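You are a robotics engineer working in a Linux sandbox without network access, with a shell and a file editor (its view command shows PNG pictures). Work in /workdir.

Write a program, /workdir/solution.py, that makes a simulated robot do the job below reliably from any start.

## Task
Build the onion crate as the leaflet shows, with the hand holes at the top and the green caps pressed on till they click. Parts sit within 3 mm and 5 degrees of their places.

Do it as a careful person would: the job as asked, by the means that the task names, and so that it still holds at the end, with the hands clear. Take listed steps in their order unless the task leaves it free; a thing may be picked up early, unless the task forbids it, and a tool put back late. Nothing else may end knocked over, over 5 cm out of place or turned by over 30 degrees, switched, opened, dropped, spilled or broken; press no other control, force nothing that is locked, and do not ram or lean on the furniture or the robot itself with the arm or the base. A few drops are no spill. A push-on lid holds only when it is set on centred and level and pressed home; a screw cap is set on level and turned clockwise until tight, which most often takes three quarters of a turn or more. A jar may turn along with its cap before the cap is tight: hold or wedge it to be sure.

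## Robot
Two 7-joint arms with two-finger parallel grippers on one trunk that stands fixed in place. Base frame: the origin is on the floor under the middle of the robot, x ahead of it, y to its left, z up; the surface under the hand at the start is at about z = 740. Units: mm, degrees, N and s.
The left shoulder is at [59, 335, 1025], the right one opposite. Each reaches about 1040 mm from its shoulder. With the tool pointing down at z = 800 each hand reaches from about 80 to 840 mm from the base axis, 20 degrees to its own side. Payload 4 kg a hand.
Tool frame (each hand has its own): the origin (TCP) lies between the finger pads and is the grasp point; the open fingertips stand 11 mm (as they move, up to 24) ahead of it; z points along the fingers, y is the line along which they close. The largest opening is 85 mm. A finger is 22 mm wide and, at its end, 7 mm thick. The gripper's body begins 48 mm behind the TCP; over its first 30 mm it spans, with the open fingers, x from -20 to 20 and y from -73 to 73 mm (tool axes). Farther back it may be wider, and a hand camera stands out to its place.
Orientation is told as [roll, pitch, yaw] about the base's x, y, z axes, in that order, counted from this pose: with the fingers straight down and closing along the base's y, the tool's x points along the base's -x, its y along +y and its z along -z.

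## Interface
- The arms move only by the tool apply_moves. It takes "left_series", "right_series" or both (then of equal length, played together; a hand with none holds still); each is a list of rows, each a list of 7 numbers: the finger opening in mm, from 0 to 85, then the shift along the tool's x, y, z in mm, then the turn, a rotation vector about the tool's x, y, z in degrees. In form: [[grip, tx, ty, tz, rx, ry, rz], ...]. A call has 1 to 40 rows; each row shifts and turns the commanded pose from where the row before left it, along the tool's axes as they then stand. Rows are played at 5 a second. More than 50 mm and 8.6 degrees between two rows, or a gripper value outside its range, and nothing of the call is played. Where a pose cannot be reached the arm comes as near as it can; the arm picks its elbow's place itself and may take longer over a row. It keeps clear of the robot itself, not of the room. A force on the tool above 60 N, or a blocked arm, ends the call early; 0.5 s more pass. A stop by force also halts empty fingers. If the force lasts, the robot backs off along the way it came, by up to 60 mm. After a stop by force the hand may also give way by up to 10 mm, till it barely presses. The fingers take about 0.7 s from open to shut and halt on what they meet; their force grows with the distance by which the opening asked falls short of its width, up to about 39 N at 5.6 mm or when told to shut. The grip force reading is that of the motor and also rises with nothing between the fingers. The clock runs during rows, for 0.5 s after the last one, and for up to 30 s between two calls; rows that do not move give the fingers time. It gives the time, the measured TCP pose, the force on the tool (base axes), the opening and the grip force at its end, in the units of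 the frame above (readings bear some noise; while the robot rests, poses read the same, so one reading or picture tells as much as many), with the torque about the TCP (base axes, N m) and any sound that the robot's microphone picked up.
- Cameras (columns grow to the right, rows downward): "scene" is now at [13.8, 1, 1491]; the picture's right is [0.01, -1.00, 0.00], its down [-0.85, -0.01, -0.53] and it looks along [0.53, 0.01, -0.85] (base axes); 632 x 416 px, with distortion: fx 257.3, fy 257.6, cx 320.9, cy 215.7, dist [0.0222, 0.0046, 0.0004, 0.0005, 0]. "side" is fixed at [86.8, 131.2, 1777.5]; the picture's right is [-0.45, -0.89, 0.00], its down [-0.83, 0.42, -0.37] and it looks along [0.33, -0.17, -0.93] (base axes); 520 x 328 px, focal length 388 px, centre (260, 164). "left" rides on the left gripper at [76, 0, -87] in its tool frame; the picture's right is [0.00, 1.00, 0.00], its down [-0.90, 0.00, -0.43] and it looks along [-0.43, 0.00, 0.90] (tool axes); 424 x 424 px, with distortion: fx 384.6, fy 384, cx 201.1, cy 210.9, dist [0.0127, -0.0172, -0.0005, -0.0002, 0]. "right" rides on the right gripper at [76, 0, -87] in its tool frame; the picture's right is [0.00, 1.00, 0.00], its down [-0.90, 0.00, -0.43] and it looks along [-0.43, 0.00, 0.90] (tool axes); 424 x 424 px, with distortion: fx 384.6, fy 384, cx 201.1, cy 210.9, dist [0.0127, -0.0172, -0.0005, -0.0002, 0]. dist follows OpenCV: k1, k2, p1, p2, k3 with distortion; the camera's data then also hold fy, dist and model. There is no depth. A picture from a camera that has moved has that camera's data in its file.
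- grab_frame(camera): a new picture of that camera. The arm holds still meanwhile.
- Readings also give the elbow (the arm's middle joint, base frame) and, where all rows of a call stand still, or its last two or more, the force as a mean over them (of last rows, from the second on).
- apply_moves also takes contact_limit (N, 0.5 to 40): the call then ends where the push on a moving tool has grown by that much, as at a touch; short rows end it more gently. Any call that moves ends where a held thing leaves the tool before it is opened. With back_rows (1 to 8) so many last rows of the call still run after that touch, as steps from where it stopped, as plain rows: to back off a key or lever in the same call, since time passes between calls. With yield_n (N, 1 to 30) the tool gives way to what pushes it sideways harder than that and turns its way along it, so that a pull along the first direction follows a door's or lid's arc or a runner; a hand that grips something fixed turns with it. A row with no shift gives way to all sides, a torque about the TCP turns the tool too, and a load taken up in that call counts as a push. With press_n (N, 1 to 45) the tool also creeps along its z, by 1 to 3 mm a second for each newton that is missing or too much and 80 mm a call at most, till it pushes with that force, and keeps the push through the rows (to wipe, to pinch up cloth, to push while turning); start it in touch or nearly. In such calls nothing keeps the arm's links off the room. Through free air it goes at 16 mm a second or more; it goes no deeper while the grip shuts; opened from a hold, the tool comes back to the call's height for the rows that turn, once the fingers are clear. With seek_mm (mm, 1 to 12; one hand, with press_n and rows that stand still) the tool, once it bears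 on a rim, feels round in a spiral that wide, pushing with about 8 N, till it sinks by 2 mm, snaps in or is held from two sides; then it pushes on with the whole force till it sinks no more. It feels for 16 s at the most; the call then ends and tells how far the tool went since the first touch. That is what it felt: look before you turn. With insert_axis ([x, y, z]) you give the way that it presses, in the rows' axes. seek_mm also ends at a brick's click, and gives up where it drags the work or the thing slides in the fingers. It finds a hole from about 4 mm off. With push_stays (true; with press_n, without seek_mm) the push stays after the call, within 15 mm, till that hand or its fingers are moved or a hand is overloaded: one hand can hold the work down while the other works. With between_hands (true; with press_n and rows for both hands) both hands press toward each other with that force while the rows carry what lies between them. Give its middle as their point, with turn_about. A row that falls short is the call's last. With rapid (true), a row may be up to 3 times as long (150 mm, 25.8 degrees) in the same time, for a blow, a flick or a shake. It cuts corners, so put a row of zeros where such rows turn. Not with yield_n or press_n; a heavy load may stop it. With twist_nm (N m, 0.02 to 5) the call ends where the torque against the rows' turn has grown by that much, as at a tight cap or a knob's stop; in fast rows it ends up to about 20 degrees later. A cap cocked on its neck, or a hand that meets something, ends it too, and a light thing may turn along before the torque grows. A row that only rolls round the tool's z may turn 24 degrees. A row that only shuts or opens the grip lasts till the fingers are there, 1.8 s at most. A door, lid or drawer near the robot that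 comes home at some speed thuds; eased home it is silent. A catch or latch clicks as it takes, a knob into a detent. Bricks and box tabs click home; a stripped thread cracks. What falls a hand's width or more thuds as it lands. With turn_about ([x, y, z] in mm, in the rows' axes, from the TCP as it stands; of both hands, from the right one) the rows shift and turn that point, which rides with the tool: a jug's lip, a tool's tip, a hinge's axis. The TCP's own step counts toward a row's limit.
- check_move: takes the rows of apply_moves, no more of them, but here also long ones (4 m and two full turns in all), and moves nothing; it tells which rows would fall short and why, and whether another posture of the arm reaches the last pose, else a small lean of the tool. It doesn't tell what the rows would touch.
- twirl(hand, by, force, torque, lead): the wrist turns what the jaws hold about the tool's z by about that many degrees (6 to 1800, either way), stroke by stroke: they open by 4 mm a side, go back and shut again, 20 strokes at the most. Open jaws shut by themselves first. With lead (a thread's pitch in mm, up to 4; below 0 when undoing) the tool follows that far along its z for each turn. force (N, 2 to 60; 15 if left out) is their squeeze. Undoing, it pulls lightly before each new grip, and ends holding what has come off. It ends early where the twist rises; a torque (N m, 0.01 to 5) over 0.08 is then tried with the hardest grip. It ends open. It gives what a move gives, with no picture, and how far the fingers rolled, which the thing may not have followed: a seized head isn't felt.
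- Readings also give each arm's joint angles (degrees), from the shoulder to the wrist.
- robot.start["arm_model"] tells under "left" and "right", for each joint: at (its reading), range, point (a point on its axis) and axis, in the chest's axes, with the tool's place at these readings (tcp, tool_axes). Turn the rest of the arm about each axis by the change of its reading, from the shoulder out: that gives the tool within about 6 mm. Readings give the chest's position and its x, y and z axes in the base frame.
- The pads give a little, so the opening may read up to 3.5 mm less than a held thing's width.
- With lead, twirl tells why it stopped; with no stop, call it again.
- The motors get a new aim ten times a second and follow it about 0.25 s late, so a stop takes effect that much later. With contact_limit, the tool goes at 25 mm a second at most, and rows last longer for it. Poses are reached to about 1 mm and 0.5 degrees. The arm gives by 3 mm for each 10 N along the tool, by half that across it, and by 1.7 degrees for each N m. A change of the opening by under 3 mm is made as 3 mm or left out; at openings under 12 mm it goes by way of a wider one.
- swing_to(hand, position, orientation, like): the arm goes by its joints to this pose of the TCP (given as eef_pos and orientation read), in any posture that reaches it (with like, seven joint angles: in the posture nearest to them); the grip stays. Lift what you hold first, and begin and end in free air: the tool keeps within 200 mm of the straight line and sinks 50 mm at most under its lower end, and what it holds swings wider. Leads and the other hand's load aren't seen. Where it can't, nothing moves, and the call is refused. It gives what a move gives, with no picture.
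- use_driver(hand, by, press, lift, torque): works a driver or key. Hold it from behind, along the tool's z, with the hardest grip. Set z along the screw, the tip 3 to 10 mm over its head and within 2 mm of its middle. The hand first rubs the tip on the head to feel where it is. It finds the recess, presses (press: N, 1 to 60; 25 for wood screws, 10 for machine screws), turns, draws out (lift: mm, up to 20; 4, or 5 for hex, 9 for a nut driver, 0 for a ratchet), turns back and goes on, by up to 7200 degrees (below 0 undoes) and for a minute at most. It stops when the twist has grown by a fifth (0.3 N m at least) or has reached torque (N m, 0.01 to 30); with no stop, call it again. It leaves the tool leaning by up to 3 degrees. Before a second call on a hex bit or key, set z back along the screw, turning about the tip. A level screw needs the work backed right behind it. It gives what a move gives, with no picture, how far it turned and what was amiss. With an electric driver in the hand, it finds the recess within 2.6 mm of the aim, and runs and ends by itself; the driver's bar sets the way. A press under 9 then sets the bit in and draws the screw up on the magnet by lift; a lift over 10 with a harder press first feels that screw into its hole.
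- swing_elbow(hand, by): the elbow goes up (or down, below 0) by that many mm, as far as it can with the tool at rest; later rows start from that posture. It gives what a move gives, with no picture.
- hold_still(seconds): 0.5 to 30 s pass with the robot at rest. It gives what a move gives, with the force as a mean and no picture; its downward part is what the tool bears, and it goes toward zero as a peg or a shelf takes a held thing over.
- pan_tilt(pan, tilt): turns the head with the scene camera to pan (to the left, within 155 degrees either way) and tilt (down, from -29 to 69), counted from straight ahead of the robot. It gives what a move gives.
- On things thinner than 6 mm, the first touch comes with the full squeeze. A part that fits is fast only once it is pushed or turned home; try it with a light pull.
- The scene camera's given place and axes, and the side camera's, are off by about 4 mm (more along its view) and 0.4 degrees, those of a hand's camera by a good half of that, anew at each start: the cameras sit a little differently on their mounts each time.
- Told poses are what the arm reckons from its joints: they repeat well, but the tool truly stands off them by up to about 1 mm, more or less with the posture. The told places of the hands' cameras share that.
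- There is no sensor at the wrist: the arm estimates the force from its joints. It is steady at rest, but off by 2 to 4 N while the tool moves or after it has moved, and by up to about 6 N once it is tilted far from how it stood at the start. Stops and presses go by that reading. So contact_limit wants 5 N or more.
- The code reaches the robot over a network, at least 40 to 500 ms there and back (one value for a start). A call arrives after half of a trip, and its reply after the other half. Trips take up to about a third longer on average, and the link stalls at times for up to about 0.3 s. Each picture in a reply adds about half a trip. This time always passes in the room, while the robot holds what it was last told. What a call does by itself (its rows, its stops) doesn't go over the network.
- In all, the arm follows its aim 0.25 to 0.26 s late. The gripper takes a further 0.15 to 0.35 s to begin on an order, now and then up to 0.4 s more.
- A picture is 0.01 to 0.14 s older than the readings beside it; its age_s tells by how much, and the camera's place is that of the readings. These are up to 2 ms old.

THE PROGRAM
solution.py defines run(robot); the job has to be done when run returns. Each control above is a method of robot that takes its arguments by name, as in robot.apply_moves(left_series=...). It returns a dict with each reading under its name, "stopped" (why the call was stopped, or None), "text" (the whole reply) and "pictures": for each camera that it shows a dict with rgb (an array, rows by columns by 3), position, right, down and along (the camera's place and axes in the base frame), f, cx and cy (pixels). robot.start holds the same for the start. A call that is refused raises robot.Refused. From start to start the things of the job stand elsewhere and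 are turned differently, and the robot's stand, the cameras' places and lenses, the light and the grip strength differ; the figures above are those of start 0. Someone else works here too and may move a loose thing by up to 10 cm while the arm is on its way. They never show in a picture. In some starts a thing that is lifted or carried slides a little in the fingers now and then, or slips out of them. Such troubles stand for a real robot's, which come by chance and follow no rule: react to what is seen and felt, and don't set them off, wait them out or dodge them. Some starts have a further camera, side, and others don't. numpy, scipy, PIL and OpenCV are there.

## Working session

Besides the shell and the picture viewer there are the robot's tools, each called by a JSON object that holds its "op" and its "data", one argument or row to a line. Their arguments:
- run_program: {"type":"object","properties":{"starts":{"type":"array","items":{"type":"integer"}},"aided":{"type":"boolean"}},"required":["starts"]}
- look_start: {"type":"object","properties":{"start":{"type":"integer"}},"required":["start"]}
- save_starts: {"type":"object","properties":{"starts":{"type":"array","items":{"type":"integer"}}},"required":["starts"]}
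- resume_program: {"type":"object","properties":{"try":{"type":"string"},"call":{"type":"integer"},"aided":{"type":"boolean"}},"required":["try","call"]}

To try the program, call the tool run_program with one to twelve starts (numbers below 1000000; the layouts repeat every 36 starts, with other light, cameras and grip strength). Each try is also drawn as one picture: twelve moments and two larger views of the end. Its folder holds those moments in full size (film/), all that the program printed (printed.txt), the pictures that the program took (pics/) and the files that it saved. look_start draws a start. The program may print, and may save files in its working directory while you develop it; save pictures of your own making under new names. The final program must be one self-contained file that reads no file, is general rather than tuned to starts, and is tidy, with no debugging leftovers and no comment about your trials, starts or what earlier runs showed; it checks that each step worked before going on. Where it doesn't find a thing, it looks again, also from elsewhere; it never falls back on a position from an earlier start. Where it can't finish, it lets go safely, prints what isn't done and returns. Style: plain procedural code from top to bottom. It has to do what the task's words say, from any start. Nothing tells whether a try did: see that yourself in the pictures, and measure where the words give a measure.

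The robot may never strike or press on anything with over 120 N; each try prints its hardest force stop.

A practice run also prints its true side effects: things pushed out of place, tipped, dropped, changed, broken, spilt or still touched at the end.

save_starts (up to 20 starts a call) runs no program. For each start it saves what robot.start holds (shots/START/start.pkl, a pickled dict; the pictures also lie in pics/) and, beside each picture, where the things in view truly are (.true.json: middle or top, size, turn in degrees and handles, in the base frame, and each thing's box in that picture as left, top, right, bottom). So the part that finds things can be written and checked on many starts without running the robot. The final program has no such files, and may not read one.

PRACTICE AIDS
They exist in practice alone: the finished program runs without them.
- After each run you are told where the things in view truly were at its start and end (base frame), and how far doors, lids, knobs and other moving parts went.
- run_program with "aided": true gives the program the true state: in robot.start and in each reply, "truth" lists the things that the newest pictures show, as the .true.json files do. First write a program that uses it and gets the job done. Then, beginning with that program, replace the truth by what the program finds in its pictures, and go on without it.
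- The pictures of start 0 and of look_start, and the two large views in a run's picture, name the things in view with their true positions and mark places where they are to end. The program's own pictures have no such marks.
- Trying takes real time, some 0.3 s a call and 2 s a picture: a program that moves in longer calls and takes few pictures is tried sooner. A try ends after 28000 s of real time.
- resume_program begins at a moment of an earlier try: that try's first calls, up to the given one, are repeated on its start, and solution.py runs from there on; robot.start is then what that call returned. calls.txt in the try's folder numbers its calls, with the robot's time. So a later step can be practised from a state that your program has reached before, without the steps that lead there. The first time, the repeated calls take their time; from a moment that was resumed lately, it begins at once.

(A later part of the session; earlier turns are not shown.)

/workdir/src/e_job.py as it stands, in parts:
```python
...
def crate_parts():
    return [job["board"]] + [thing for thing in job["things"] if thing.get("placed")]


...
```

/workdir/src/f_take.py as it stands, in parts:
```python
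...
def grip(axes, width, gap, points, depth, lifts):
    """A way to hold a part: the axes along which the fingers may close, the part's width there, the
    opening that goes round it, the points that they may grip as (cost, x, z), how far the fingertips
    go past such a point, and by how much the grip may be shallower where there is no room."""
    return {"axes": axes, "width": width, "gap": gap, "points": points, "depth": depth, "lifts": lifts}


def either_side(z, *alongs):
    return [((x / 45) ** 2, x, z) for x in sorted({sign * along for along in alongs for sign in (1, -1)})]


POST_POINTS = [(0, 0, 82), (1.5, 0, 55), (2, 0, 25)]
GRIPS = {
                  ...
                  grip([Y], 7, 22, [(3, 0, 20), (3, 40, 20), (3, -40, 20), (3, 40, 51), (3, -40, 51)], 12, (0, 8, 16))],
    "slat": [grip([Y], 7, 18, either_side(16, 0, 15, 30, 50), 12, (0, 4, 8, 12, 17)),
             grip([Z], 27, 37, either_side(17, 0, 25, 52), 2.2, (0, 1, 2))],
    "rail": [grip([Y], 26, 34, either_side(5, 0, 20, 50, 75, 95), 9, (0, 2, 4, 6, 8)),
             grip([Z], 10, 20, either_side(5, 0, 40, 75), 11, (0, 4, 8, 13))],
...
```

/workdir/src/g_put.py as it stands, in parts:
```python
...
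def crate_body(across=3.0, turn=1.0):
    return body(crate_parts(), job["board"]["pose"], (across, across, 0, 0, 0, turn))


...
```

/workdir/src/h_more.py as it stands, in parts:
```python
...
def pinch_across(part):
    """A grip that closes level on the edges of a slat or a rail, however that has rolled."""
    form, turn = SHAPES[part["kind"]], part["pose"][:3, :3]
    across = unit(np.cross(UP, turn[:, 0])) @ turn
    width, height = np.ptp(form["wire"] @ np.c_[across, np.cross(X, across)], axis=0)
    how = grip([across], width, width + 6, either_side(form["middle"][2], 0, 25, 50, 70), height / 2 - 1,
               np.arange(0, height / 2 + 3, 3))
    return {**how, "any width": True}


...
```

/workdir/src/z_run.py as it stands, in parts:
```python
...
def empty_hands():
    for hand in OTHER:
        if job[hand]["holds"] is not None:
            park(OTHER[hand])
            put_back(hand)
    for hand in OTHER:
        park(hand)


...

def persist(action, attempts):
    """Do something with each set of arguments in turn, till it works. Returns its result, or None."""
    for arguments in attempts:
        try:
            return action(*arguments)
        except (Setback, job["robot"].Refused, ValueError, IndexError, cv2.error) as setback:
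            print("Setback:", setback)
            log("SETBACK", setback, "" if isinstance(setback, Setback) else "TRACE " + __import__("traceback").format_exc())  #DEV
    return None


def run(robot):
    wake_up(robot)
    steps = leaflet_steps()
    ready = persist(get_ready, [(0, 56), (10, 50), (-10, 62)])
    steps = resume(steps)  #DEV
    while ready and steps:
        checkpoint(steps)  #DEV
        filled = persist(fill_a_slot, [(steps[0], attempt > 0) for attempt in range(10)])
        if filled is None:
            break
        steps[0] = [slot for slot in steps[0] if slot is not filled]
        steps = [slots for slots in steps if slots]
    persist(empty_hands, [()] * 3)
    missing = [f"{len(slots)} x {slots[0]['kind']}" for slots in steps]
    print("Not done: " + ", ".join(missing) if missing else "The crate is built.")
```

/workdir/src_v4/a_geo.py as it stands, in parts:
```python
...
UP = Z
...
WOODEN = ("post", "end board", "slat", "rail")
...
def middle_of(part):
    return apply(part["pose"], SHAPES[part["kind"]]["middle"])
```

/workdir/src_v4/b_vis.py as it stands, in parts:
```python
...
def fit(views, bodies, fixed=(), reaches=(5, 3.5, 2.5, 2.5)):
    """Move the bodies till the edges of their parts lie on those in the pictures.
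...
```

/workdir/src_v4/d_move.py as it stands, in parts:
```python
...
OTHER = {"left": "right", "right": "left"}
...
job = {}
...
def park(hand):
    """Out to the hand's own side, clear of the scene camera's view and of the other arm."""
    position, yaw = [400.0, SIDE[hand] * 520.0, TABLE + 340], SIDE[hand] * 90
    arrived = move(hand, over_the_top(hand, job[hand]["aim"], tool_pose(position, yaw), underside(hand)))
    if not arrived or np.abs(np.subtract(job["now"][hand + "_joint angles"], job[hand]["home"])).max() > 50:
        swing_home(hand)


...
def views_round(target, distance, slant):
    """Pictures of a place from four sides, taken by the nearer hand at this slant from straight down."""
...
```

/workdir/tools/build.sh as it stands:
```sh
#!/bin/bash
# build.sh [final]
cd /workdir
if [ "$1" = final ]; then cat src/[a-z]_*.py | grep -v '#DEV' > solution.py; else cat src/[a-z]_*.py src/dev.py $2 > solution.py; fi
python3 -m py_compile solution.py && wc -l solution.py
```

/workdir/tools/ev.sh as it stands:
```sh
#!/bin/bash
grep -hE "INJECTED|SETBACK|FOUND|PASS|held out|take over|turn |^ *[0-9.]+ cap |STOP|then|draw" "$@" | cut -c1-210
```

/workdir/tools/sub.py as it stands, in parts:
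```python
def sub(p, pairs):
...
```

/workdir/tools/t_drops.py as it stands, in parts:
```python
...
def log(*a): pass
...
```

View /workdir/view/a.png

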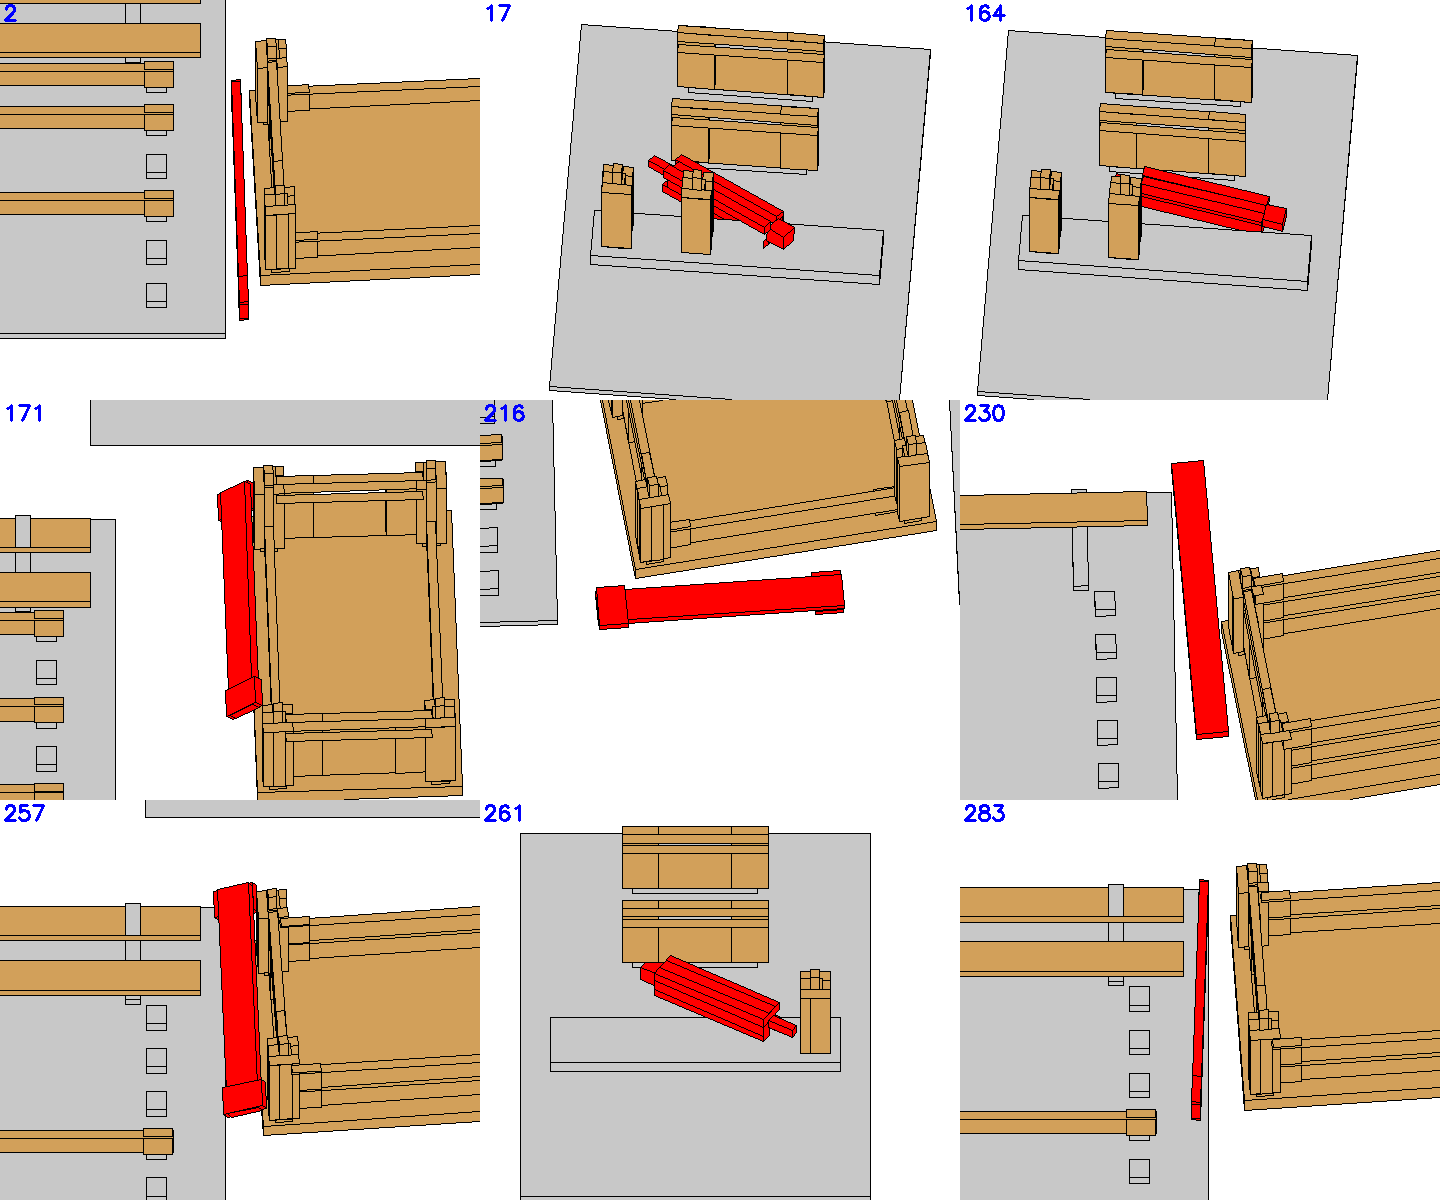

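```bash
cd /workdir; cat > /tmp/e4.py <<'EOF'
exec(open('tools/sub.py').read())
sub('f_take.py', [
('POST_POINTS = [(0, 0, 82), (1.5, 0, 55), (2, 0, 25)]', 'POST_POINTS = [(0, 0, 82), (1.5, 0, 55), (2, 0, 25), (3, 0, 96), (3, 0, 7)]'),
('either_side(16, 0, 15, 30, 50)', 'either_side(16, 0, 15, 30, 50, 85)'),
('''             grip([Z], 27, 37, either_side(17, 0, 25, 52), 2.2, (0, 1, 2))],
''', '''             grip([Z], 27, 37, either_side(17, 0, 25, 52), 2.2, (0, 1, 2)),
             grip([Z], 34, 40, either_side(17, 89), 2.2, (0, 1, 2))],
'''),
('either_side(5, 0, 20, 50, 75, 95)', 'either_side(5, 0, 20, 50, 75, 108)'),
])
sub('h_more.py', [
('''    how = grip([across], width, width + 6, either_side(form["middle"][2], 0, 25, 50, 70), height / 2 - 1,
               np.arange(0, height / 2 + 3, 3))
    return {**how, "any width": True}
''', '''    points = either_side(form["middle"][2], *np.linspace(0, form["outline"][:, 0].max() - 10, 5))
    how = grip([across], width, width + 6, points, height / 2 - 1, np.arange(0, height / 2 + 3, 3))
    return {**how, "any width": True}
''')])
sub('z_run.py', [
('''def persist(action, attempts):''', '''def parts_amiss():
    """The kinds of the parts that were put in, but that pictures from all round don't show in their seats."""
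    views = views_round(middle_of(job["board"]) + 70 * UP, 400, 35)
    if not views:
        return []
    fit(views, [crate_body()])
    log("inspect", [(part["kind"][0], round(float(part["found"]), 2), int(part["shown"])) for part in crate_parts()])  #DEV
    return [part["kind"] for part in crate_parts() if part["kind"] in WOODEN and part["shown"] > 150 and part["found"] < 0.4]


def persist(action, attempts):'''),
('''    persist(empty_hands, [()] * 3)
    missing = [f"{len(slots)} x {slots[0]['kind']}" for slots in steps]
''', '''    missing = [f"{len(slots)} x {slots[0]['kind']}" for slots in steps] or persist(parts_amiss, [()] * 2)
    persist(empty_hands, [()] * 3)
'''),
('''    for hand in OTHER:
        park(hand)


def fill_a_slot''', '''    for hand in OTHER:
        park(hand)
    return True


def fill_a_slot'''),
])
EOF
python3 /tmp/e4.py; export OMP_NUM_THREADS=1 OPENBLAS_NUM_THREADS=1; for k in 0 1; do python3 tools/t_drops.py 2 $k 2 2 17 164 171 216 230 257 261 283 125 & done; wait;  python3 tools/t_drops.py 1 0 1 42 46
```

```text
17 L30 N1 row7 post at [ 378 -197  772] onboard [ -3 314  14] long 12 ytilt 69:  pass right 8.8 w24 lift 0 6s
171 L14 N8 row15 slat at [575  80 754] onboard [50 89 -3] long 0 ytilt 43: -  slide drag 29s
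230 L34 N12 row17 rail at [660 185 744] onboard [-134  110  -13] long 0 ytilt 0:  direct left 7.1 lift 8 1s
2 L28 N8 row17 slat at [542 168 756] onboard [-134  -14   -1] long 0 ytilt 0:  pass right 6.7 w7 lift 8 56s
164 L30 N1 row5 post at [ 389 -239  759] onboard [-21 353   1] long 0 ytilt 0:  pass right 9.1 w24 lift 11 12s
216 L34 N9 row9 slat at [453  72 743] onboard [ -59 -113  -14] long 0 ytilt 90:  pass right 4.3 w34 lift 0 2s
257 L17 N10 row15 slat at [514 268 756] onboard [-133   30   -1] long 1 ytilt 67: -  pinch left 4.7 w33 lift 12 6s
261 L21 N2 row6 post at [ 430 -228  773] onboard [ -1 340  15] long 11 ytilt 18: -  pass right 6.4 w24 lift 12 48s
125 L31 N7 row10 slat at [576  75 758] onboard [ 93 102   0] long 1 ytilt 60: -  pinch left 4.7 w32 lift 3 5s
283 L18 N10 row15 slat at [544 186 764] onboard [-151    5    6] long 0 ytilt 0:  pass right 7.1 w7 lift 12 44s
42 L3 N3 row5 post at [521 -60 756] onboard [135 -28  -1] long 1 ytilt 20:  slide push 11s
46 L20 N4 row12 end board at [ 560 -146  758] onboard [151   6   0] long 3 ytilt 84: -  NONE 4s
```

```bash
cd /workdir; cat > /tmp/x.py <<'EOF'
DROP = {"post": 0.5, "end board": 0.6, "slat": 0.5, "rail": 0.5, "cap": 0.25, "rows": (3, 16)}
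EOF
tools/build.sh dev /tmp/x.py
```

```text
2313 solution.py
```

{"op": "run_program", "data": {
  "starts": [2,8,14,27]
}}

```text
start 2: the program ran to its end; ended at 2591 s after 1317 calls; force stops 0; side effects: none; picture: runs/023_start2/film.png
truly, at the start (base frame, mm): bottom board middle [585.0, -20.0, 749.0], turned -90.0 degrees; slat middle [410.0, 270.0, 765.0], turned -90.0 degrees; slat middle [448.0, 270.0, 765.0], turned -90.0 degrees; slat middle [486.0, 270.0, 765.0], turned -90.0 degrees; slat middle [524.0, 270.0, 765.0], turned -90.0 degrees; slat middle [562.0, 270.0, 765.0], turned -90.0 degrees; slat middle [600.0, 270.0, 765.0], turned -90.0 degrees; top rail middle [632.0, 270.0, 761.0], turned -90.0 degrees; top rail middle [680.0, 270.0, 761.0], turned -90.0 degrees; corner post middle [501.0, -224.0, 820.0], turned -86.0 degrees; corner post middle [505.0, -288.0, 820.0], turned -86.0 degrees; corner post middle [509.0, -352.0, 820.0], turned -86.0 degrees; corner post middle [514.0, -416.0, 820.0], turned -86.0 degrees; end board middle [587.0, -314.0, 799.0], turned -86.0 degrees; end board middle [652.0, -310.0, 799.0], turned -86.0 degrees; ball cap middle [552.0, -191.0, 759.0], turned -104.0 degrees
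truly, at the end (base frame, mm): bottom board middle [554.0, -14.0, 749.0], turned -94.0 degrees; slat middle [490.0, -9.0, 843.0], turned 85.0 degrees; slat middle [619.0, -19.0, 809.0], turned -94.0 degrees; slat middle [490.0, -9.0, 809.0], turned -94.0 degrees; slat middle [619.0, -19.0, 775.0], turned -94.0 degrees; slat middle [489.0, -9.0, 775.0], turned 86.0 degrees; slat middle [619.0, -19.0, 843.0], turned 86.0 degrees; top rail middle [619.0, -19.0, 866.0], turned 86.0 degrees; top rail middle [489.0, -9.0, 866.0], turned -94.0 degrees; corner post middle [611.0, -124.0, 812.0], turned 86.0 degrees; corner post middle [627.0, 85.0, 812.0], turned 176.0 degrees; corner post middle [497.0, 95.0, 812.0], turned -94.0 degrees; corner post middle [481.0, -114.0, 812.0], turned -6.0 degrees; end board middle [563.0, 90.0, 809.0], turned -5.0 degrees; end board middle [547.0, -119.0, 809.0], turned -4.0 degrees; ball cap middle [611.0, -124.0, 884.0], turned 160.0 degrees
Setback: the post slipped from the fingers
Setback: the post slipped from the fingers
Setback: the end board slipped from the fingers
Setback: the end board cannot be put in as it sits in the fingers
Setback: the end board slipped from the fingers
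Setback: the end board is not where it was
Setback: the slat slipped from the fingers
Setback: the slat slipped from the fingers
Setback: the slat slipped from the fingers
Setback: the slat slipped from the fingers
Setback: the slat had to be moved first
Setback: the rail slipped from the fingers
Setback: the rail slipped from the fingers
Setback: the cap slipped from the fingers
Setback: the cap slipped from the fingers
Setback: no cap could be taken as it lay
Setback: no cap could be taken as it lay
Setback: no cap could be taken as it lay
Setback: no cap could be taken as it lay
Setback: no cap could be taken as it lay
Setback: no cap could be taken as it lay
Setback: no cap could be taken as it lay
Setback: no cap could be taken as it lay
Setback: no cap could be taken as it lay
Setback: no cap could be taken as it lay
Not done: 1 x cap

start 8: the program ran to its end; ended at 2549 s after 1366 calls; force stops 1, the hardest at 71 N; side effects: none; picture: runs/023_start8/film.png
truly, at the start (base frame, mm): bottom board middle [518.0, 54.0, 749.0], turned -163.0 degrees; slat middle [360.0, 370.0, 765.0], turned -90.0 degrees; slat middle [398.0, 370.0, 765.0], turned -90.0 degrees; slat middle [436.0, 370.0, 765.0], turned -90.0 degrees; slat middle [474.0, 370.0, 765.0], turned -90.0 degrees; slat middle [512.0, 370.0, 765.0], turned -90.0 degrees; slat middle [550.0, 370.0, 765.0], turned -90.0 degrees; top rail middle [582.0, 370.0, 761.0], turned -90.0 degrees; top rail middle [630.0, 370.0, 761.0], turned -90.0 degrees; corner post middle [442.0, -128.0, 820.0], turned -88.0 degrees; corner post middle [444.0, -192.0, 820.0], turned -88.0 degrees; corner post middle [446.0, -256.0, 820.0], turned -88.0 degrees; corner post middle [448.0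, -320.0, 820.0], turned -88.0 degrees; end board middle [525.0, -221.0, 799.0], turned -88.0 degrees; end board middle [590.0, -219.0, 799.0], turned -88.0 degrees; ball cap middle [495.0, -134.0, 759.0], turned 21.0 degrees
truly, at the end (base frame, mm): bottom board middle [518.0, 53.0, 749.0], turned -163.0 degrees; slat middle [500.0, 115.0, 809.0], turned -163.0 degrees; slat middle [500.0, 115.0, 775.0], turned 17.0 degrees; slat middle [500.0, 115.0, 843.0], turned 17.0 degrees; slat middle [538.0, -8.0, 843.0], turned -163.0 degrees; slat middle [538.0, -9.0, 775.0], turned 17.0 degrees; slat middle [538.0, -9.0, 809.0], turned -163.0 degrees; top rail middle [499.0, 115.0, 866.0], turned -163.0 degrees; top rail middle [537.0, -8.0, 866.0], turned -163.0 degrees; corner post middle [399.0, 84.0, 812.0], turned -73.0 degrees; corner post middle [437.0, -40.0, 812.0], turned 17.0 degrees; corner post middle [599.0, 146.0, 812.0], turned -163.0 degrees; corner post middle [638.0, 22.0, 812.0], turned 107.0 degrees; end board middle [619.0, 84.0, 809.0], turned -73.0 degrees; end board middle [417.0, 23.0, 809.0], turned 107.0 degrees; ball cap middle [599.0, 147.0, 883.0], turned 55.0 degrees
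Setback: the post slipped from the fingers
Setback: the post slipped from the fingers
Setback: the post slipped from the fingers
Setback: the post is not in its seat
Setback: the post is not in its seat
Setback: the end board slipped from the fingers
Setback: the end board slipped from the fingers
Setback: the slat slipped from the fingers
Setback: the slat slipped from the fingers
Setback: the slat slipped from the fingers
Setback: the slat had to be moved first
Setback: the cap slipped from the fingers
Setback: the cap slipped from the fingers
Setback: the cap slipped from the fingers
The crate is built.

start 14: the program ran to its end; ended at 2227 s after 1100 calls; force stops 0; side effects: none; picture: runs/023_start14/film.png
truly, at the start (base frame, mm): bottom board middle [529.0, -11.0, 749.0], turned 2.0 degrees; slat middle [360.0, 320.0, 765.0], turned -90.0 degrees; slat middle [398.0, 320.0, 765.0], turned -90.0 degrees; slat middle [436.0, 320.0, 765.0], turned -90.0 degrees; slat middle [474.0, 320.0, 765.0], turned -90.0 degrees; slat middle [512.0, 320.0, 765.0], turned -90.0 degrees; slat middle [550.0, 320.0, 765.0], turned -90.0 degrees; top rail middle [582.0, 320.0, 761.0], turned -90.0 degrees; top rail middle [630.0, 320.0, 761.0], turned -90.0 degrees; corner post middle [460.0, -164.0, 820.0], turned -90.0 degrees; corner post middle [460.0, -228.0, 820.0], turned -90.0 degrees; corner post middle [460.0, -292.0, 820.0], turned -90.0 degrees; corner post middle [460.0, -356.0, 820.0], turned -90.0 degrees; end board middle [540.0, -260.0, 799.0], turned -90.0 degrees; end board middle [605.0, -260.0, 799.0], turned -90.0 degrees; ball cap middle [508.0, -160.0, 759.0], turned 141.0 degrees
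truly, at the end (base frame, mm): bottom board middle [528.0, -11.0, 749.0], turned 2.0 degrees; slat middle [526.0, 54.0, 843.0], turned -178.0 degrees; slat middle [531.0, -76.0, 809.0], turned -178.0 degrees; slat middle [526.0, 54.0, 809.0], turned 2.0 degrees; slat middle [531.0, -76.0, 775.0], turned -178.0 degrees; slat middle [526.0, 54.0, 775.0], turned 2.0 degrees; slat middle [531.0, -76.0, 843.0], turned -178.0 degrees; top rail middle [525.0, 55.0, 866.0], turned 2.0 degrees; top rail middle [531.0, -75.0, 866.0], turned 2.0 degrees; corner post middle [425.0, -80.0, 812.0], turned 2.0 degrees; corner post middle [631.0, 58.0, 812.0], turned -178.0 degrees; corner post middle [635.0, -72.0, 812.0], turned 91.0 degrees; corner post middle [421.0, 50.0, 812.0], turned -88.0 degrees; end board middle [423.0, -15.0, 809.0], turned -88.0 degrees; end board middle [633.0, -7.0, 809.0], turned -88.0 degrees; ball cap middle [636.0, -72.0, 883.0], turned -43.0 degrees
Setback: the post slipped from the fingers
Setback: the end board slipped from the fingers
Setback: the slat slipped from the fingers
Setback: the slat slipped from the fingers
Setback: the slat slipped from the fingers
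Setback: the slat could not be passed on
Setback: the rail slipped from the fingers
Setback: the cap is not where it was
Setback: the fingers did not close on the cap
Setback: the cap slipped from the fingers
Not done: slat

start 27: the program ran to its end; ended at 2073 s after 1213 calls; force stops 0; side effects: none; picture: runs/023_start27/film.png
truly, at the start (base frame, mm): bottom board middle [490.0, 28.0, 749.0], turned -94.0 degrees; slat middle [310.0, 320.0, 765.0], turned -90.0 degrees; slat middle [348.0, 320.0, 765.0], turned -90.0 degrees; slat middle [386.0, 320.0, 765.0], turned -90.0 degrees; slat middle [424.0, 320.0, 765.0], turned -90.0 degrees; slat middle [462.0, 320.0, 765.0], turned -90.0 degrees; slat middle [500.0, 320.0, 765.0], turned -90.0 degrees; top rail middle [532.0, 320.0, 761.0], turned -90.0 degrees; top rail middle [580.0, 320.0, 761.0], turned -90.0 degrees; corner post middle [410.0, -164.0, 820.0], turned -90.0 degrees; corner post middle [410.0, -228.0, 820.0], turned -90.0 degrees; corner post middle [410.0, -292.0, 820.0], turned -90.0 degrees; corner post middle [410.0, -356.0, 820.0], turned -90.0 degrees; end board middle [490.0, -260.0, 799.0], turned -90.0 degrees; end board middle [555.0, -260.0, 799.0], turned -90.0 degrees; ball cap middle [461.0, -162.0, 759.0], turned -43.0 degrees
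truly, at the end (base frame, mm): bottom board middle [490.0, 28.0, 749.0], turned -94.0 degrees; slat middle [555.0, 23.0, 843.0], turned -94.0 degrees; slat middle [555.0, 23.0, 809.0], turned 86.0 degrees; slat middle [425.0, 32.0, 809.0], turned -94.0 degrees; slat middle [425.0, 32.0, 775.0], turned 86.0 degrees; slat middle [555.0, 23.0, 775.0], turned 86.0 degrees; slat middle [425.0, 32.0, 843.0], turned -94.0 degrees; top rail middle [555.0, 23.0, 866.0], turned -94.0 degrees; top rail middle [425.0, 32.0, 866.0], turned -94.0 degrees; corner post middle [547.0, -82.0, 812.0], turned 86.0 degrees; corner post middle [563.0, 128.0, 812.0], turned 176.0 degrees; corner post middle [417.0, -73.0, 812.0], turned -5.0 degrees; corner post middle [433.0, 137.0, 812.0], turned -94.0 degrees; end board middle [483.0, -77.0, 809.0], turned 176.0 degrees; end board middle [498.0, 132.0, 809.0], turned 176.0 degrees; ball cap middle [433.0, 137.0, 883.0], turned -106.0 degrees
Setback: the post slipped from the fingers
Setback: the post slipped from the fingers
Setback: the post is not in its seat
Setback: the slat slipped from the fingers
Setback: the slat slipped from the fingers
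Setback: the slat slipped from the fingers
Setback: the slat slipped from the fingers
Setback: the slat slipped from the fingers
Setback: the slat had to be moved first
Setback: the slat slipped from the fingers
Setback: the rail slipped from the fingers
The crate is built.
```

```bash
cd /workdir; sed -i 's/FOUND|PASS/FOUND|PINCH|SLIDE|inspect|TRACE|PASS/' tools/ev.sh; tools/ev.sh runs/023_start2/log.txt | grep -v "held thing left" | grep -v "slipped from" | cut -c1-190 | head -70
```

```text
  97.5 draw 38.73 [-40.  10.   0.] -0.59
 116.2 drawn [3.5, -0.6, 3.5] [0.08, 0.1, -0.37]
 193.4 INJECTED drop of post [509.4, -351.3, 949.3] on board [339.6  -18.07 191.3 ] None
 229.3 FOUND post [ 510.07 -350.15  820.21] on board [338.73 -17.82   7.91  -0.04  -0.09  11.74] None
 300.9 INJECTED drop of post [505.6, -288.6, 986.9] on board [277.16 -25.96 228.9 ] thud
 340.5 FOUND post [ 498.41 -282.23  819.75] on board [277.46 -26.31   8.33   7.8   -6.82   8.45] None
 406.3 INJECTED drop of end board [552.1, -154.7, 1001.6] on board [139.85  11.44 243.6 ] thud
 446.6 FOUND end board [ 547.96 -121.4   798.39] on board [ 117.74  -34.13    7.42   -4.8   -63.63 -129.7 ] None
 486.0 SETBACK the end board cannot be put in as it sits in the fingers 
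 539.0 FOUND end board [ 544.75 -127.79  761.06] on board [119.9  -50.13   3.05 -89.88  -5.27   5.46] None
 539.0 PASS right 2.12 (1.9, 0) [ 17.6  -18.06  33.  ] 66 taker 0.28 (5.2, 0) [-24.     0.    81.92] [ 0. -0.]
 557.0 PASS right 2.12 (1.9, 0) [ 17.6  -18.06  33.  ] 66 taker 0.28 (5.2, 0) [-24.     0.    81.92] [ 0. -0.]
 570.2 held out [ 0.34  0.01  1.47 -0.04  0.19  0.74] 0.91 154 66.0
 578.2 take over [ 0.47  1.38  4.63 -0.11 -0.5  -0.06] 0.91 200
 647.9 INJECTED drop of end board [585.0, -187.9, 1001.4] on board [170.46  43.8  243.4 ] thud
 688.6 FOUND end board [ 609.66 -175.55  792.53] on board [ 178.94   53.91   -9.16   17.93  -33.29 -119.83] None
 730.7 SETBACK the end board is not where it was 
 766.5 FOUND end board [ 607.59 -177.6   793.8 ] on board [ 178.54   54.12   -9.59   15.86  -28.98 -120.66] None
 847.3 INJECTED drop of slat [562.3, 256.1, 874.3] on board [-270.36  -10.69  116.3 ] None
 883.7 FOUND slat [561.49 270.11 764.74] on board [-284.53  -14.82  -10.25   -0.68   -0.08    4.58] None
 921.4 then 0.88 92.87 [-0.15  0.27 92.65  0.2  -0.12 -0.34]
 949.4 INJECTED drop of slat [523.6, 271.9, 949.2] on board [-283.01  -52.86  191.2 ] thud
 981.8 FOUND slat [535.44 277.84 763.38] on board [-291.9   -24.36    3.66   -5.52  117.88 -130.46] None
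 994.1 PASS right 3.09 (9.1, 0) [-35.71 -23.68  17.  ] 27 taker 0.32 (4.0, 0) [17.07 -0.   29.46] [ 0. 10.]
1011.6 held out [ 0.15 -1.19  0.16  0.05  0.34  0.53] 0.87 110 27.2
1017.4 take over [ 0.5  -0.76 16.43 -1.32 -0.11 -0.98] 0.85 237
1056.2 then 0.46 92.95 [-0.25  0.35 92.87  0.2   0.04  0.02]
1084.5 INJECTED drop of slat [487.8, 109.2, 947.4] on board [-118.57  -75.67  189.4 ] None
1145.9 then 2.73 51.95 [-1.34 -0.16 48.25  0.08 -2.15  0.34]
1185.7 FOUND slat [425.62  25.5  741.94] on board [ -35.32 -113.97  -16.35  -19.98  115.94 -118.11] None
1185.7 PASS right 2.37 (1.4, 2) [ 59.5  -25.64  17.  ] 27 taker 0.08 (4.2, 0) [ 0.   -0.   27.92] [0. 0.]
1211.8 held out [ 1.04 -3.3  -1.58 -0.21 -0.6   0.47] 0.88 161 26.8
1217.3 take over [-0.1   1.18  1.68 -0.04  0.05  0.06] 0.92 171
1256.0 then 0.33 58.92 [ 0.04  0.09 58.91  0.01 -0.01 -0.14]
1280.2 INJECTED drop of slat [524.9, 138.5, 953.4] on board [-150.17  -41.28  195.4 ] thud
1315.6 FOUND slat [509.82 122.82 757.2 ] on board [-149.44  -56.12   -7.     52.17   55.01   80.56] None
1315.6 PINCH left 2.59 (2.1, np.float64(3.0)) 33.82 [-49.23  17.11  23.7 ] (np.float64(178.45234463584777), array([ 0., 20.])) [ 522.08 -318.12  768.06]
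1350.0 SETBACK the slat had to be moved first 
1381.4 FOUND slat [ 507.49 -318.89  768.95] on board [304.73  -5.86   9.87  86.16   7.2    7.48] None
1381.4 PASS right 2.33 (1.7, 1) [51.95 22.35 17.  ] 27 taker 0.18 (4.3, 0) [-2.07 -0.   29.46] [ 0. 10.]
1400.1 held out [ 1.04 -1.16  0.28  0.11  0.35  1.38] 0.82 121 27.2
1405.4 take over [-0.33  0.53 16.75 -1.17 -0.15 -1.08] 0.88 247
1452.2 then 0.41 58.82 [-0.08  0.15 58.3  -0.3   0.29 -0.04]
1496.9 then 1.17 24.73 [-0.44  0.69 24.45  0.19 -0.16 -0.23]
1538.3 then 0.69 25.0 [-0.04 -0.25 24.64 -0.14  0.2   0.25]
1567.1 INJECTED drop of rail [490.1, -9.9, 939.0] on board [  0.38 -64.62 181.  ] None
1608.4 FOUND rail [488.    -9.11 865.9 ] on board [  -0.43  -65.26  102.9    -0.04   -1.61 -179.94] None
1628.3 INJECTED drop of rail [616.8, -17.0, 940.5] on board [ -2.42  63.85 182.5 ] None
1675.0 FOUND rail [613.51 -18.86 882.87] on board [ -0.12  63.17 120.52  -1.43 -45.62 173.09] None
1764.5 cap [ 428.74 -356.06  758.83] tilt 0.0 [ 0. -0.  1.] 0.78
1783.3 INJECTED drop of cap [431.5, -358.2, 912.3] on board [350.91 -97.54 154.3 ] thud
1822.7 cap [ 382.95 -363.2   759.52] tilt 106.65 [ 0.94  0.17 -0.29] 0.86
1822.7 turn right 6.74 (1.5, 0) leans [ -0. -40.] [-0.   54.65] to [ 510.55 -385.42  769.07] [0.   0.21 0.98]
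1863.9 cap [ 509.9  -382.2   776.53] tilt 0.0 [0. 0. 1.] 0.82
1938.9 cap [ 549.75 -197.68  758.2 ] tilt 0.0 [ 0. -0.  1.] 0.71
2034.8 cap [ 598.44 -408.66  759.09] tilt 0.0 [-0.  0.  1.] 0.85
2052.7 INJECTED drop of cap [523.0, -30.6, 947.6] on board [ 18.94 -29.12 189.6 ] thud
2094.2 cap [ 552.45 -317.2   759.12] tilt 0.0 [ 0. -0.  1.] 0.93
2216.0 cap [504.11 -91.88 770.  ] tilt 61.31 [-0.13  0.87  0.48] 0.88
2216.0 SETBACK no cap could be taken as it lay 
2253.5 SETBACK no cap could be taken as it lay 
2292.0 SETBACK no cap could be taken as it lay 
2330.6 SETBACK no cap could be taken as it lay 
2369.1 SETBACK no cap could be taken as it lay 
2407.1 SETBACK no cap could be taken as it lay 
2444.8 SETBACK no cap could be taken as it lay 
2483.4 SETBACK no cap could be taken as it lay 
2520.4 SETBACK no cap could be taken as it lay 
2557.6 SETBACK no cap could be taken as it lay 
```

```bash
cd /workdir; for s in 8 14 27; do echo == $s; tools/ev.sh runs/023_start$s/log.txt | grep -v "held thing left" | grep -v "slipped from" | grep -vE "then 0\.|then 1\.|tilt 0.0" | sed 's/np.float64//g' | cut -c1-175; grep inspect runs/023_start$s/log.txt; done
```

```text
== 8
 118.0 INJECTED drop of post [433.4, -86.6, 1022.8] on board [-123.38 -108.42  264.8 ] thud
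 214.9 FOUND post [441.47 -89.03 815.58] on board [-123.01 -146.84   15.38  -34.74  -27.75  -97.64] None
 288.5 INJECTED drop of post [492.7, -188.4, 1030.4] on board [ -96.47 -222.77  272.4 ] thud
 326.9 FOUND post [ 469.96 -258.92  777.67] on board [ -96.03 -253.71    5.87   91.66   44.78 -130.64] None
 372.9 INJECTED drop of post [509.4, -210.3, 1023.1] on board [ -86.87 -249.23  265.1 ] thud
 411.3 FOUND post [ 439.36 -218.6   778.29] on board [-122.32 -194.06   20.06   86.09  -30.04  -30.47] None
 411.3 FOUND post [ 488.97 -273.52  760.23] on board [-102.93 -254.13    2.31  -23.69 -113.86  113.37] None
 411.3 FOUND end board [ 531.24 -220.26  798.55] on board [ -75.69 -263.44   -9.98   -5.38    7.27 -105.26] None
 470.4 SETBACK the post is not in its seat 
 509.2 FOUND post [639.28  20.91 811.52] on board [ 104.03  -65.15   -0.78   -0.2    -0.51 -179.26] None
 597.6 PASS right 5.75 (2.4, 11) [ -0.   -30.72  81.96] 24 taker 4.36 (1.9, 18) [  1.44   0.   120.56] [ 0. 20.]
 617.1 held out [1.09 6.77 0.06 4.24 0.24 0.03] 0.89 121 23.9
 625.4 take over [ 1.09  0.67  1.22 -0.17  0.06 -0.09] 0.69 79
 689.0 SETBACK the post is not in its seat 
 720.2 FOUND post [600.83 145.52 811.66] on board [104.62  65.18  -0.64   0.19  -0.04 -91.18] None
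 791.1 INJECTED drop of end board [490.4, -128.8, 1002.0] on board [ -81.18 -164.85  244.  ] thud
 854.8 FOUND end board [628.49 -29.92 794.  ] on board [ 71.76 -79.65  74.36 139.77  -4.65  15.61] None
 907.4 INJECTED drop of end board [540.1, -150.6, 1001.3] on board [ -39.46 -201.2   243.3 ] thud
 947.3 FOUND end board [ 526.72 -153.57  764.76] on board [  -4.79 -210.4    -6.5    52.9   -65.64  -85.49] None
 967.1 PASS left 3.94 (1.5, 2) [-13.08  19.73  33.  ] 66 taker 0.58 (2.0, 0) [24.   -0.   81.92] [-0.  0.]
 986.3 held out [ 1.31  0.27 -1.37  0.15 -0.57 -1.2 ] 0.89 123 66.0
 991.3 take over [0.35 1.73 4.14 0.91 0.04 0.62] 0.82 219
1044.2 PASS left 9.6 (6.2, 8) [-32.09  -0.    -0.06] 7 taker 2.34 (10.0, 0) [ 1.96 -0.   84.21] [ 0. 30.]
1065.6 held out [ 0.4  -0.16 -1.05  0.12  0.45 -0.1 ] 0.54 71 6.8
1073.2 take over [-2.82  1.17  5.42 -0.63 -0.28 -0.15] 0.9 273
1142.5 INJECTED drop of slat [443.6, 340.4, 949.8] on board [ 13.94 296.49 191.8 ] thud
1180.9 FOUND slat [464.38 350.32 763.76] on board [  28.77  302.61   -9.09  -20.12   27.13 -104.78] None
1214.1 INJECTED drop of slat [469.0, 190.5, 949.1] on board [ -7.14 146.41 191.1 ] thud
1250.0 FOUND slat [465.69 203.72 760.84] on board [ -6.04 160.83 -14.14   0.87  -2.79  26.32] None
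1325.1 INJECTED drop of slat [512.9, 354.6, 919.7] on board [ 83.68 290.81 161.7 ] None
1361.5 FOUND slat [513.53 372.21 771.37] on board [  84.2   308.58   -3.49   -0.57    8.28 -105.19] None
1505.3 then 2.48 69.06 [ 2.11 -0.9  61.37 -0.18 -4.47 -0.24]
1528.2 SLIDE left slat [ -0. -97.   0.] 2 [ -4.51 113.4   19.14] ((180.0), array([  0., -15.]))
1583.9 SETBACK the slat had to be moved first 
1622.7 FOUND slat [460.43 255.69 759.03] on board [-10.11 216.    -8.76 -37.2   50.74 -97.14] None
1630.5 PASS right 7.39 (2.1, 0) [ 51.79 -21.35  17.  ] 27 taker 0.08 (4.2, 0) [ 0.    0.   27.92] [0. 0.]
1647.3 held out [0.47 0.29 0.52 0.   0.21 0.49] 0.85 85 27.3
1655.5 take over [ 0.02  0.87  2.78 -0.33  0.01 -0.16] 0.97 238
1985.6 INJECTED drop of cap [560.5, -44.5, 948.6] on board [  11.12 -105.12  190.6 ] thud
2066.3 then 2.25 10.85 [ 1.32  1.82 10.85  0.01 -0.42 -0.23]
2138.0 INJECTED drop of cap [533.1, -37.5, 948.2] on board [-12.64 -90.74 190.2 ] thud
2203.3 cap [473.96 -61.19 752.17] tilt 100.12 [ 0.98 -0.07 -0.18] 0.67
2203.3 SLIDE right cap [90.  0.  0.] -2.5 [ 1.14 -1.98 36.8 ] ((119.99999999999999), array([  0., -30.]))
2235.8    STOP stopped in row 10 (right hand): the force on the tool passed its limit at 71 N (the readings are from after the stop); the commanded pose is now the measured on
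2274.1 cap [484.75 -63.55 752.63] tilt 133.84 [ 0.72 -0.08 -0.69] 0.59
2274.1 SLIDE right cap [120.   0.   0.] -2.5 [ 1.14 -1.98 36.8 ] ((119.99999999999999), array([  0., -30.]))
2341.5 cap [493.11 -64.44 752.14] tilt 180.0 [-0. -0. -1.] 0.66
2341.5 turn right 3.56 (2.2, 6) leans [ 0. 40.] [ -0. -34.] to [ 442.11 -277.75  781.29] [ 0.48 -0.83 -0.28]
2355.4 INJECTED drop of cap [485.9, -113.5, 957.6] on board [ -82.54 -147.4   199.6 ] thud
2392.4 cap [ 511.   -125.1   762.39] tilt 129.02 [ 0.18  0.76 -0.63] 0.71
2392.4 turn right 1.31 (1.3, 0) leans [-0.  0.] [ -0.   -23.02] to [ 440.04 -213.78  781.17] [ 0.48 -0.83 -0.28]
2438.9 cap [ 443.08 -216.2   777.72] tilt 93.31 [ 0.6  -0.8  -0.06] 0.67
2438.9 turn right 4.87 (1.2, 0) leans [  0. -45.] [-0.   36.31] to [ 444.7  -161.46  767.43] [-0.1   0.18  0.98]
2545.2 inspect [('b', 0.84, 559), ('s', 0.69, 236), ('s', 0.64, 71), ('s', 0.76, 190), ('r', 0.85, 841), ('r', 0.62, 724), ('p', 0.65, 122), ('c', 0.65, 106), ('c', 0.77, 101)
2545.2 inspect [('b', 0.84, 559), ('s', 0.69, 236), ('s', 0.64, 71), ('s', 0.76, 190), ('r', 0.85, 841), ('r', 0.62, 724), ('p', 0.65, 122), ('c', 0.65, 106), ('c', 0.77, 101), ('c', 0.55, 98), ('p', 0.64, 169), ('p', 0.77, 164), ('p', 0.65, 173), ('e', 0.72, 465), ('e', 0.91, 388), ('s', 0.6, 220), ('s', 0.83, 298), ('s', 0.83, 122), ('c', 0.67, 99)]
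== 14
 138.4 INJECTED drop of post [442.5, -108.1, 1021.5] on board [-88.23 -94.29 263.5 ] thud
 189.5 FOUND post [ 468.03 -173.    777.86] on board [ -82.28 -108.46   19.73   82.59  -59.22   82.47] None
 405.4 INJECTED drop of end board [557.5, -195.5, 1002.2] on board [  23.62 -185.95  244.2 ] thud
 451.4 FOUND end board [ 595.92 -200.77  762.27] on board [  12.44 -206.26    6.72   56.12   85.51   73.16] None
 451.4 FOUND end board [ 533.18 -259.73  798.75] on board [   3.62 -249.65   -9.78    6.05   -6.33  -92.  ] None
 520.7 PASS left 1.09 (6.6, 0) [10.58 18.27 33.  ] 66 taker 1.14 (1.8, 8) [-24.68  -0.    91.46] [  0. -10.]
 542.3 held out [ 0.52  0.41 -1.82 -0.01  0.29 -0.41] 0.89 115 66.0
 551.4 take over [-1.11 -0.84  0.27 -0.36  0.04  0.52] 0.93 197
 641.4 INJECTED drop of slat [520.4, 97.1, 948.9] on board [ -3.17 108.12 190.9 ] thud
 685.7 FOUND slat [522.66 100.57 756.34] on board [  -1.42  111.71  -18.66    0.19    0.13 -165.16] None
 768.8 INJECTED drop of slat [517.5, -5.5, 947.8] on board [-10.43   5.58 189.8 ] None
 819.5 FOUND slat [524.82 -38.82 761.56] on board [   3.39  -12.4     2.95  -22.57 -112.48  116.61] None
 819.5 PASS right 2.17 (1.7, 1) [ 48.33 -23.91  17.  ] 27 taker 0.42 (3.2, 4) [-15.     0.    31.92] [0. 0.]
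 848.6 held out [ 0.23  0.27 -0.57 -0.32 -0.02  0.47] 0.81 87 27.2
 854.8 take over [ 2.79  0.17 10.95 -1.61  0.24 -0.59] 0.85 236
1101.2 INJECTED drop of slat [545.5, 221.8, 959.8] on board [ 24.46 231.56 201.8 ] thud
1139.9 FOUND slat [527.8  241.38 758.89] on board [ 22.65 252.09  -8.95  42.92 -42.48 -83.29] None
1139.9 PASS left 11.24 (1.7, 2) [81.57 25.07 17.  ] 34 taker 0.08 (4.2, 0) [-0.    0.   27.92] [0. 0.]
1166.5 held out [ 0.69 10.72 -1.68  0.16 -0.02 -9.5 ] 0.82 71 34.0
1172.9 take over [ 1.38 -5.12 -3.64 -0.12  0.02  0.35] 0.14 274
1182.6 SETBACK the slat could not be passed on 
1226.3 FOUND slat [527.73 242.7  759.27] on board [ 23.13 253.98  -8.56 -41.87 -43.57  83.2 ] None
1226.3 PASS left 11.06 (1.3, 1) [-81.58 -24.07  17.  ] 34 taker 0.08 (4.2, 0) [-0.    0.   27.92] [0. 0.]
1253.6 held out [ 0.18 -0.2  -1.04 -0.23  0.25  0.36] 0.8 69 34.0
1260.5 take over [ 0.09  1.24  2.64  0.5   0.05 -0.61] 0.9 185
1386.7 INJECTED drop of rail [612.3, 248.1, 939.2] on board [ 93.63 256.77 181.2 ] thud
1426.9 FOUND rail [628.97 246.78 768.52] on board [114.11 251.95  10.31  57.66 -85.66 -95.21] None
1438.4 PASS right 2.5 (4.7, 0) [44.86 15.86  5.  ] 10 taker 0.0 (7.5, 0) [ 0.   -0.   19.61] [0. 0.]
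1459.7 held out [ 0.26  1.26  1.17 -0.1  -0.12 -0.61] 0.97 78 10.0
1465.9 take over [-1.35 -1.25  0.97 -0.   -0.06  0.37] 0.95 187
1656.8 SETBACK the cap is not where it was 
1692.1 cap [ 539.68 -365.54  768.24] tilt 63.39 [0.29 0.85 0.45] 0.29
1692.1 turn right 2.34 (3.1, 0) leans [ -0. -30.] [ 0.   21.39] to [ 457.29 -194.51  766.75] [ 0.18 -0.1   0.98]
1716.3 SETBACK the fingers did not close on the cap 
1770.0 INJECTED drop of cap [455.5, -78.0, 947.0] on board [-75.45 -64.29 189.  ] thud
2007.8 cap [ 465.02 -108.89  753.61] tilt 92.91 [ 0.11  0.99 -0.05] 0.49
2007.8 turn right 3.13 (1.9, 6) leans [  0. -30.] [ -0.   -16.91] to [ 453.76 -314.13  781.17] [ 0.48 -0.83 -0.28]
2068.3 cap [ 459.62 -321.2   777.67] tilt 102.08 [ 0.44 -0.87 -0.21] 0.73
2068.3 turn right 5.9 (1.3, 0) leans [  0. -50.] [ 0.   40.08] to [ 460.55 -197.78  768.24] [-0.1   0.18  0.98]
2221.5 inspect [('b', 0.91, 332), ('s', 0.79, 115), ('s', 0.6, 141), ('s', 0.73, 188), ('r', 0.87, 921), ('p', 0.75, 140), ('p', 0.69, 168), ('p', 0.64, 129), ('c', 0.45, 97),
2221.5 inspect [('b', 0.91, 332), ('s', 0.79, 115), ('s', 0.6, 141), ('s', 0.73, 188), ('r', 0.87, 921), ('p', 0.75, 140), ('p', 0.69, 168), ('p', 0.64, 129), ('c', 0.45, 97), ('c', 0.66, 100), ('c', 0.51, 85), ('p', 0.84, 155), ('e', 0.83, 451), ('e', 0.96, 417), ('s', 0.36, 216), ('s', 0.56, 264), ('s', 0.39, 69), ('r', 0.91, 707), ('c', 0.73, 80)]
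== 27
  94.1 then 2.89 15.04 [-0.38  0.2  14.66 -0.42  1.4   0.18]
 177.1 INJECTED drop of post [410.1, -355.3, 1021.7] on board [388.02 -51.88 263.7 ] thud
 220.0 FOUND post [ 409.22 -356.21  820.23] on board [391.11 -51.98   7.93  -0.05  -0.01   3.97] None
 290.3 INJECTED drop of post [462.7, -108.8, 1023.0] on board [138.34 -17.14 265.  ] thud
 357.4 FOUND post [494.52 -16.2  769.42] on board [  95.31   -9.61   11.32 -116.7    20.29  117.02] None
 367.9 PASS left 3.25 (3.8, 12) [-16.22  -0.    55.03] 24 taker 0.89 (4.5, 12) [  1.44   0.   100.56] [ 0. 20.]
 388.7 held out [-1.16 -0.1  -1.31  0.19  0.01 -0.  ] 0.77 124 23.9
 394.1 take over [ 0.93 -0.82  1.03 -0.2  -0.1  -0.11] 0.78 79
 457.7 SETBACK the post is not in its seat 
 489.4 FOUND post [562.62 128.29 812.08] on board [-104.65   64.75   -0.22    0.11    0.11  179.78] None
 692.8 INJECTED drop of slat [425.6, 46.8, 947.2] on board [-14.09 -64.67 189.2 ] None
 733.7 FOUND slat [451.79  86.83 829.2 ] on board [ -56.72  -26.01   70.9    45.65 -100.17  105.71] None
 752.4 PASS right 0.83 (10.0, 0) [ 39.8  -15.39  17.  ] 27 taker 0.21 (4.0, 0) [-15.     0.    27.92] [ 0. -0.]
 771.8 held out [-0.84 -0.26  0.27  0.38  0.13  0.17] 0.82 113 27.0
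 776.6 take over [ 0.5   0.75  5.56 -0.93  0.2  -0.09] 0.95 213
 850.1 INJECTED drop of slat [424.5, 306.0, 874.2] on board [-271.78  -85.44  116.2 ] None
 888.8 FOUND slat [424.33 320.13 764.27] on board [-285.65  -87.41  -10.73    0.01   -0.6  -175.76] None
 962.4 INJECTED drop of slat [386.2, 316.7, 916.2] on board [-279.53 -124.64  158.2 ] None
1000.1 FOUND slat [385.68 321.54 764.81] on board [-284.07 -125.45  -10.19   -0.54    0.05    4.19] None
1078.6 INJECTED drop of slat [405.1, 238.7, 953.5] on board [-202.83 -100.32  195.5 ] thud
1116.6 FOUND slat [405.95 236.18 762.8 ] on board [-211.81  -86.22    4.65   85.4    31.47   31.46] None
1128.8 PASS right 1.92 (8.3, 0) [-44.77  23.72  17.  ] 27 taker 0.28 (4.4, 0) [17.07  0.   29.46] [ 0. 10.]
1149.5 held out [-2.02  3.38  0.19  0.17  0.18  0.66] 0.97 67 27.0
1155.6 take over [-1.04 -2.36  2.77  0.77  0.16 -0.75] 0.98 229
1224.2 INJECTED drop of slat [351.8, 215.4, 948.8] on board [-176.23 -151.97  190.8 ] thud
1263.4 FOUND slat [317.37 149.9  741.62] on board [-125.15 -182.33  -17.11   65.7    69.97   72.72] None
1263.4 PINCH left 3.03 (1.9, (3.0)) 33.96 [-59.57  25.31  18.09] ((179.163317583344), array([  0., -20.])) [390.58 337.8  751.34]
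1298.4 SETBACK the slat had to be moved first 
1328.4 FOUND slat [392.49 320.61 750.88] on board [-267.15 -116.88   -7.8   -65.71  -70.37   73.15] None
1341.0 PASS right 2.82 (1.8, 2) [-35.63 -25.71  17.  ] 27 taker 0.2 (4.2, 0) [15.    0.   27.92] [-0.  0.]
1359.5 held out [ 0.34 -0.16 -0.03 -0.31 -0.08  0.22] 0.75 162 27.4
1368.6 take over [ 0.01  1.11 -1.17  0.09  0.07  0.05] 0.8 165
1456.0 INJECTED drop of slat [501.0, 320.8, 923.0] on board [-292.55  -11.69  165.  ] None
1492.5 FOUND slat [500.52 320.49 764.51] on board [-291.75  -11.49  -10.49   -0.18   -0.26 -176.07] None
1603.8 INJECTED drop of rail [532.4, 320.6, 892.3] on board [-294.45   20.42  134.3 ] thud
1640.3 FOUND rail [529.8  320.55 761.08] on board [-293.9    17.54   -1.92   -2.51   -0.11    4.04] None
2066.9 inspect [('b', 0.98, 544), ('r', 0.87, 641), ('p', 0.81, 144), ('p', 0.62, 167), ('e', 0.99, 496), ('e', 0.96, 443), ('c', 0.81, 93), ('c', 0.68, 95), ('c', 0.65, 92), 
2066.9 inspect [('b', 0.98, 544), ('r', 0.87, 641), ('p', 0.81, 144), ('p', 0.62, 167), ('e', 0.99, 496), ('e', 0.96, 443), ('c', 0.81, 93), ('c', 0.68, 95), ('c', 0.65, 92), ('c', 0.71, 95), ('p', 0.77, 132), ('p', 0.77, 114), ('s', 0.87, 252), ('s', 0.69, 205), ('s', 0.61, 129), ('s', 0.81, 180), ('s', 0.83, 68), ('s', 0.82, 68), ('r', 0.88, 671)]
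```

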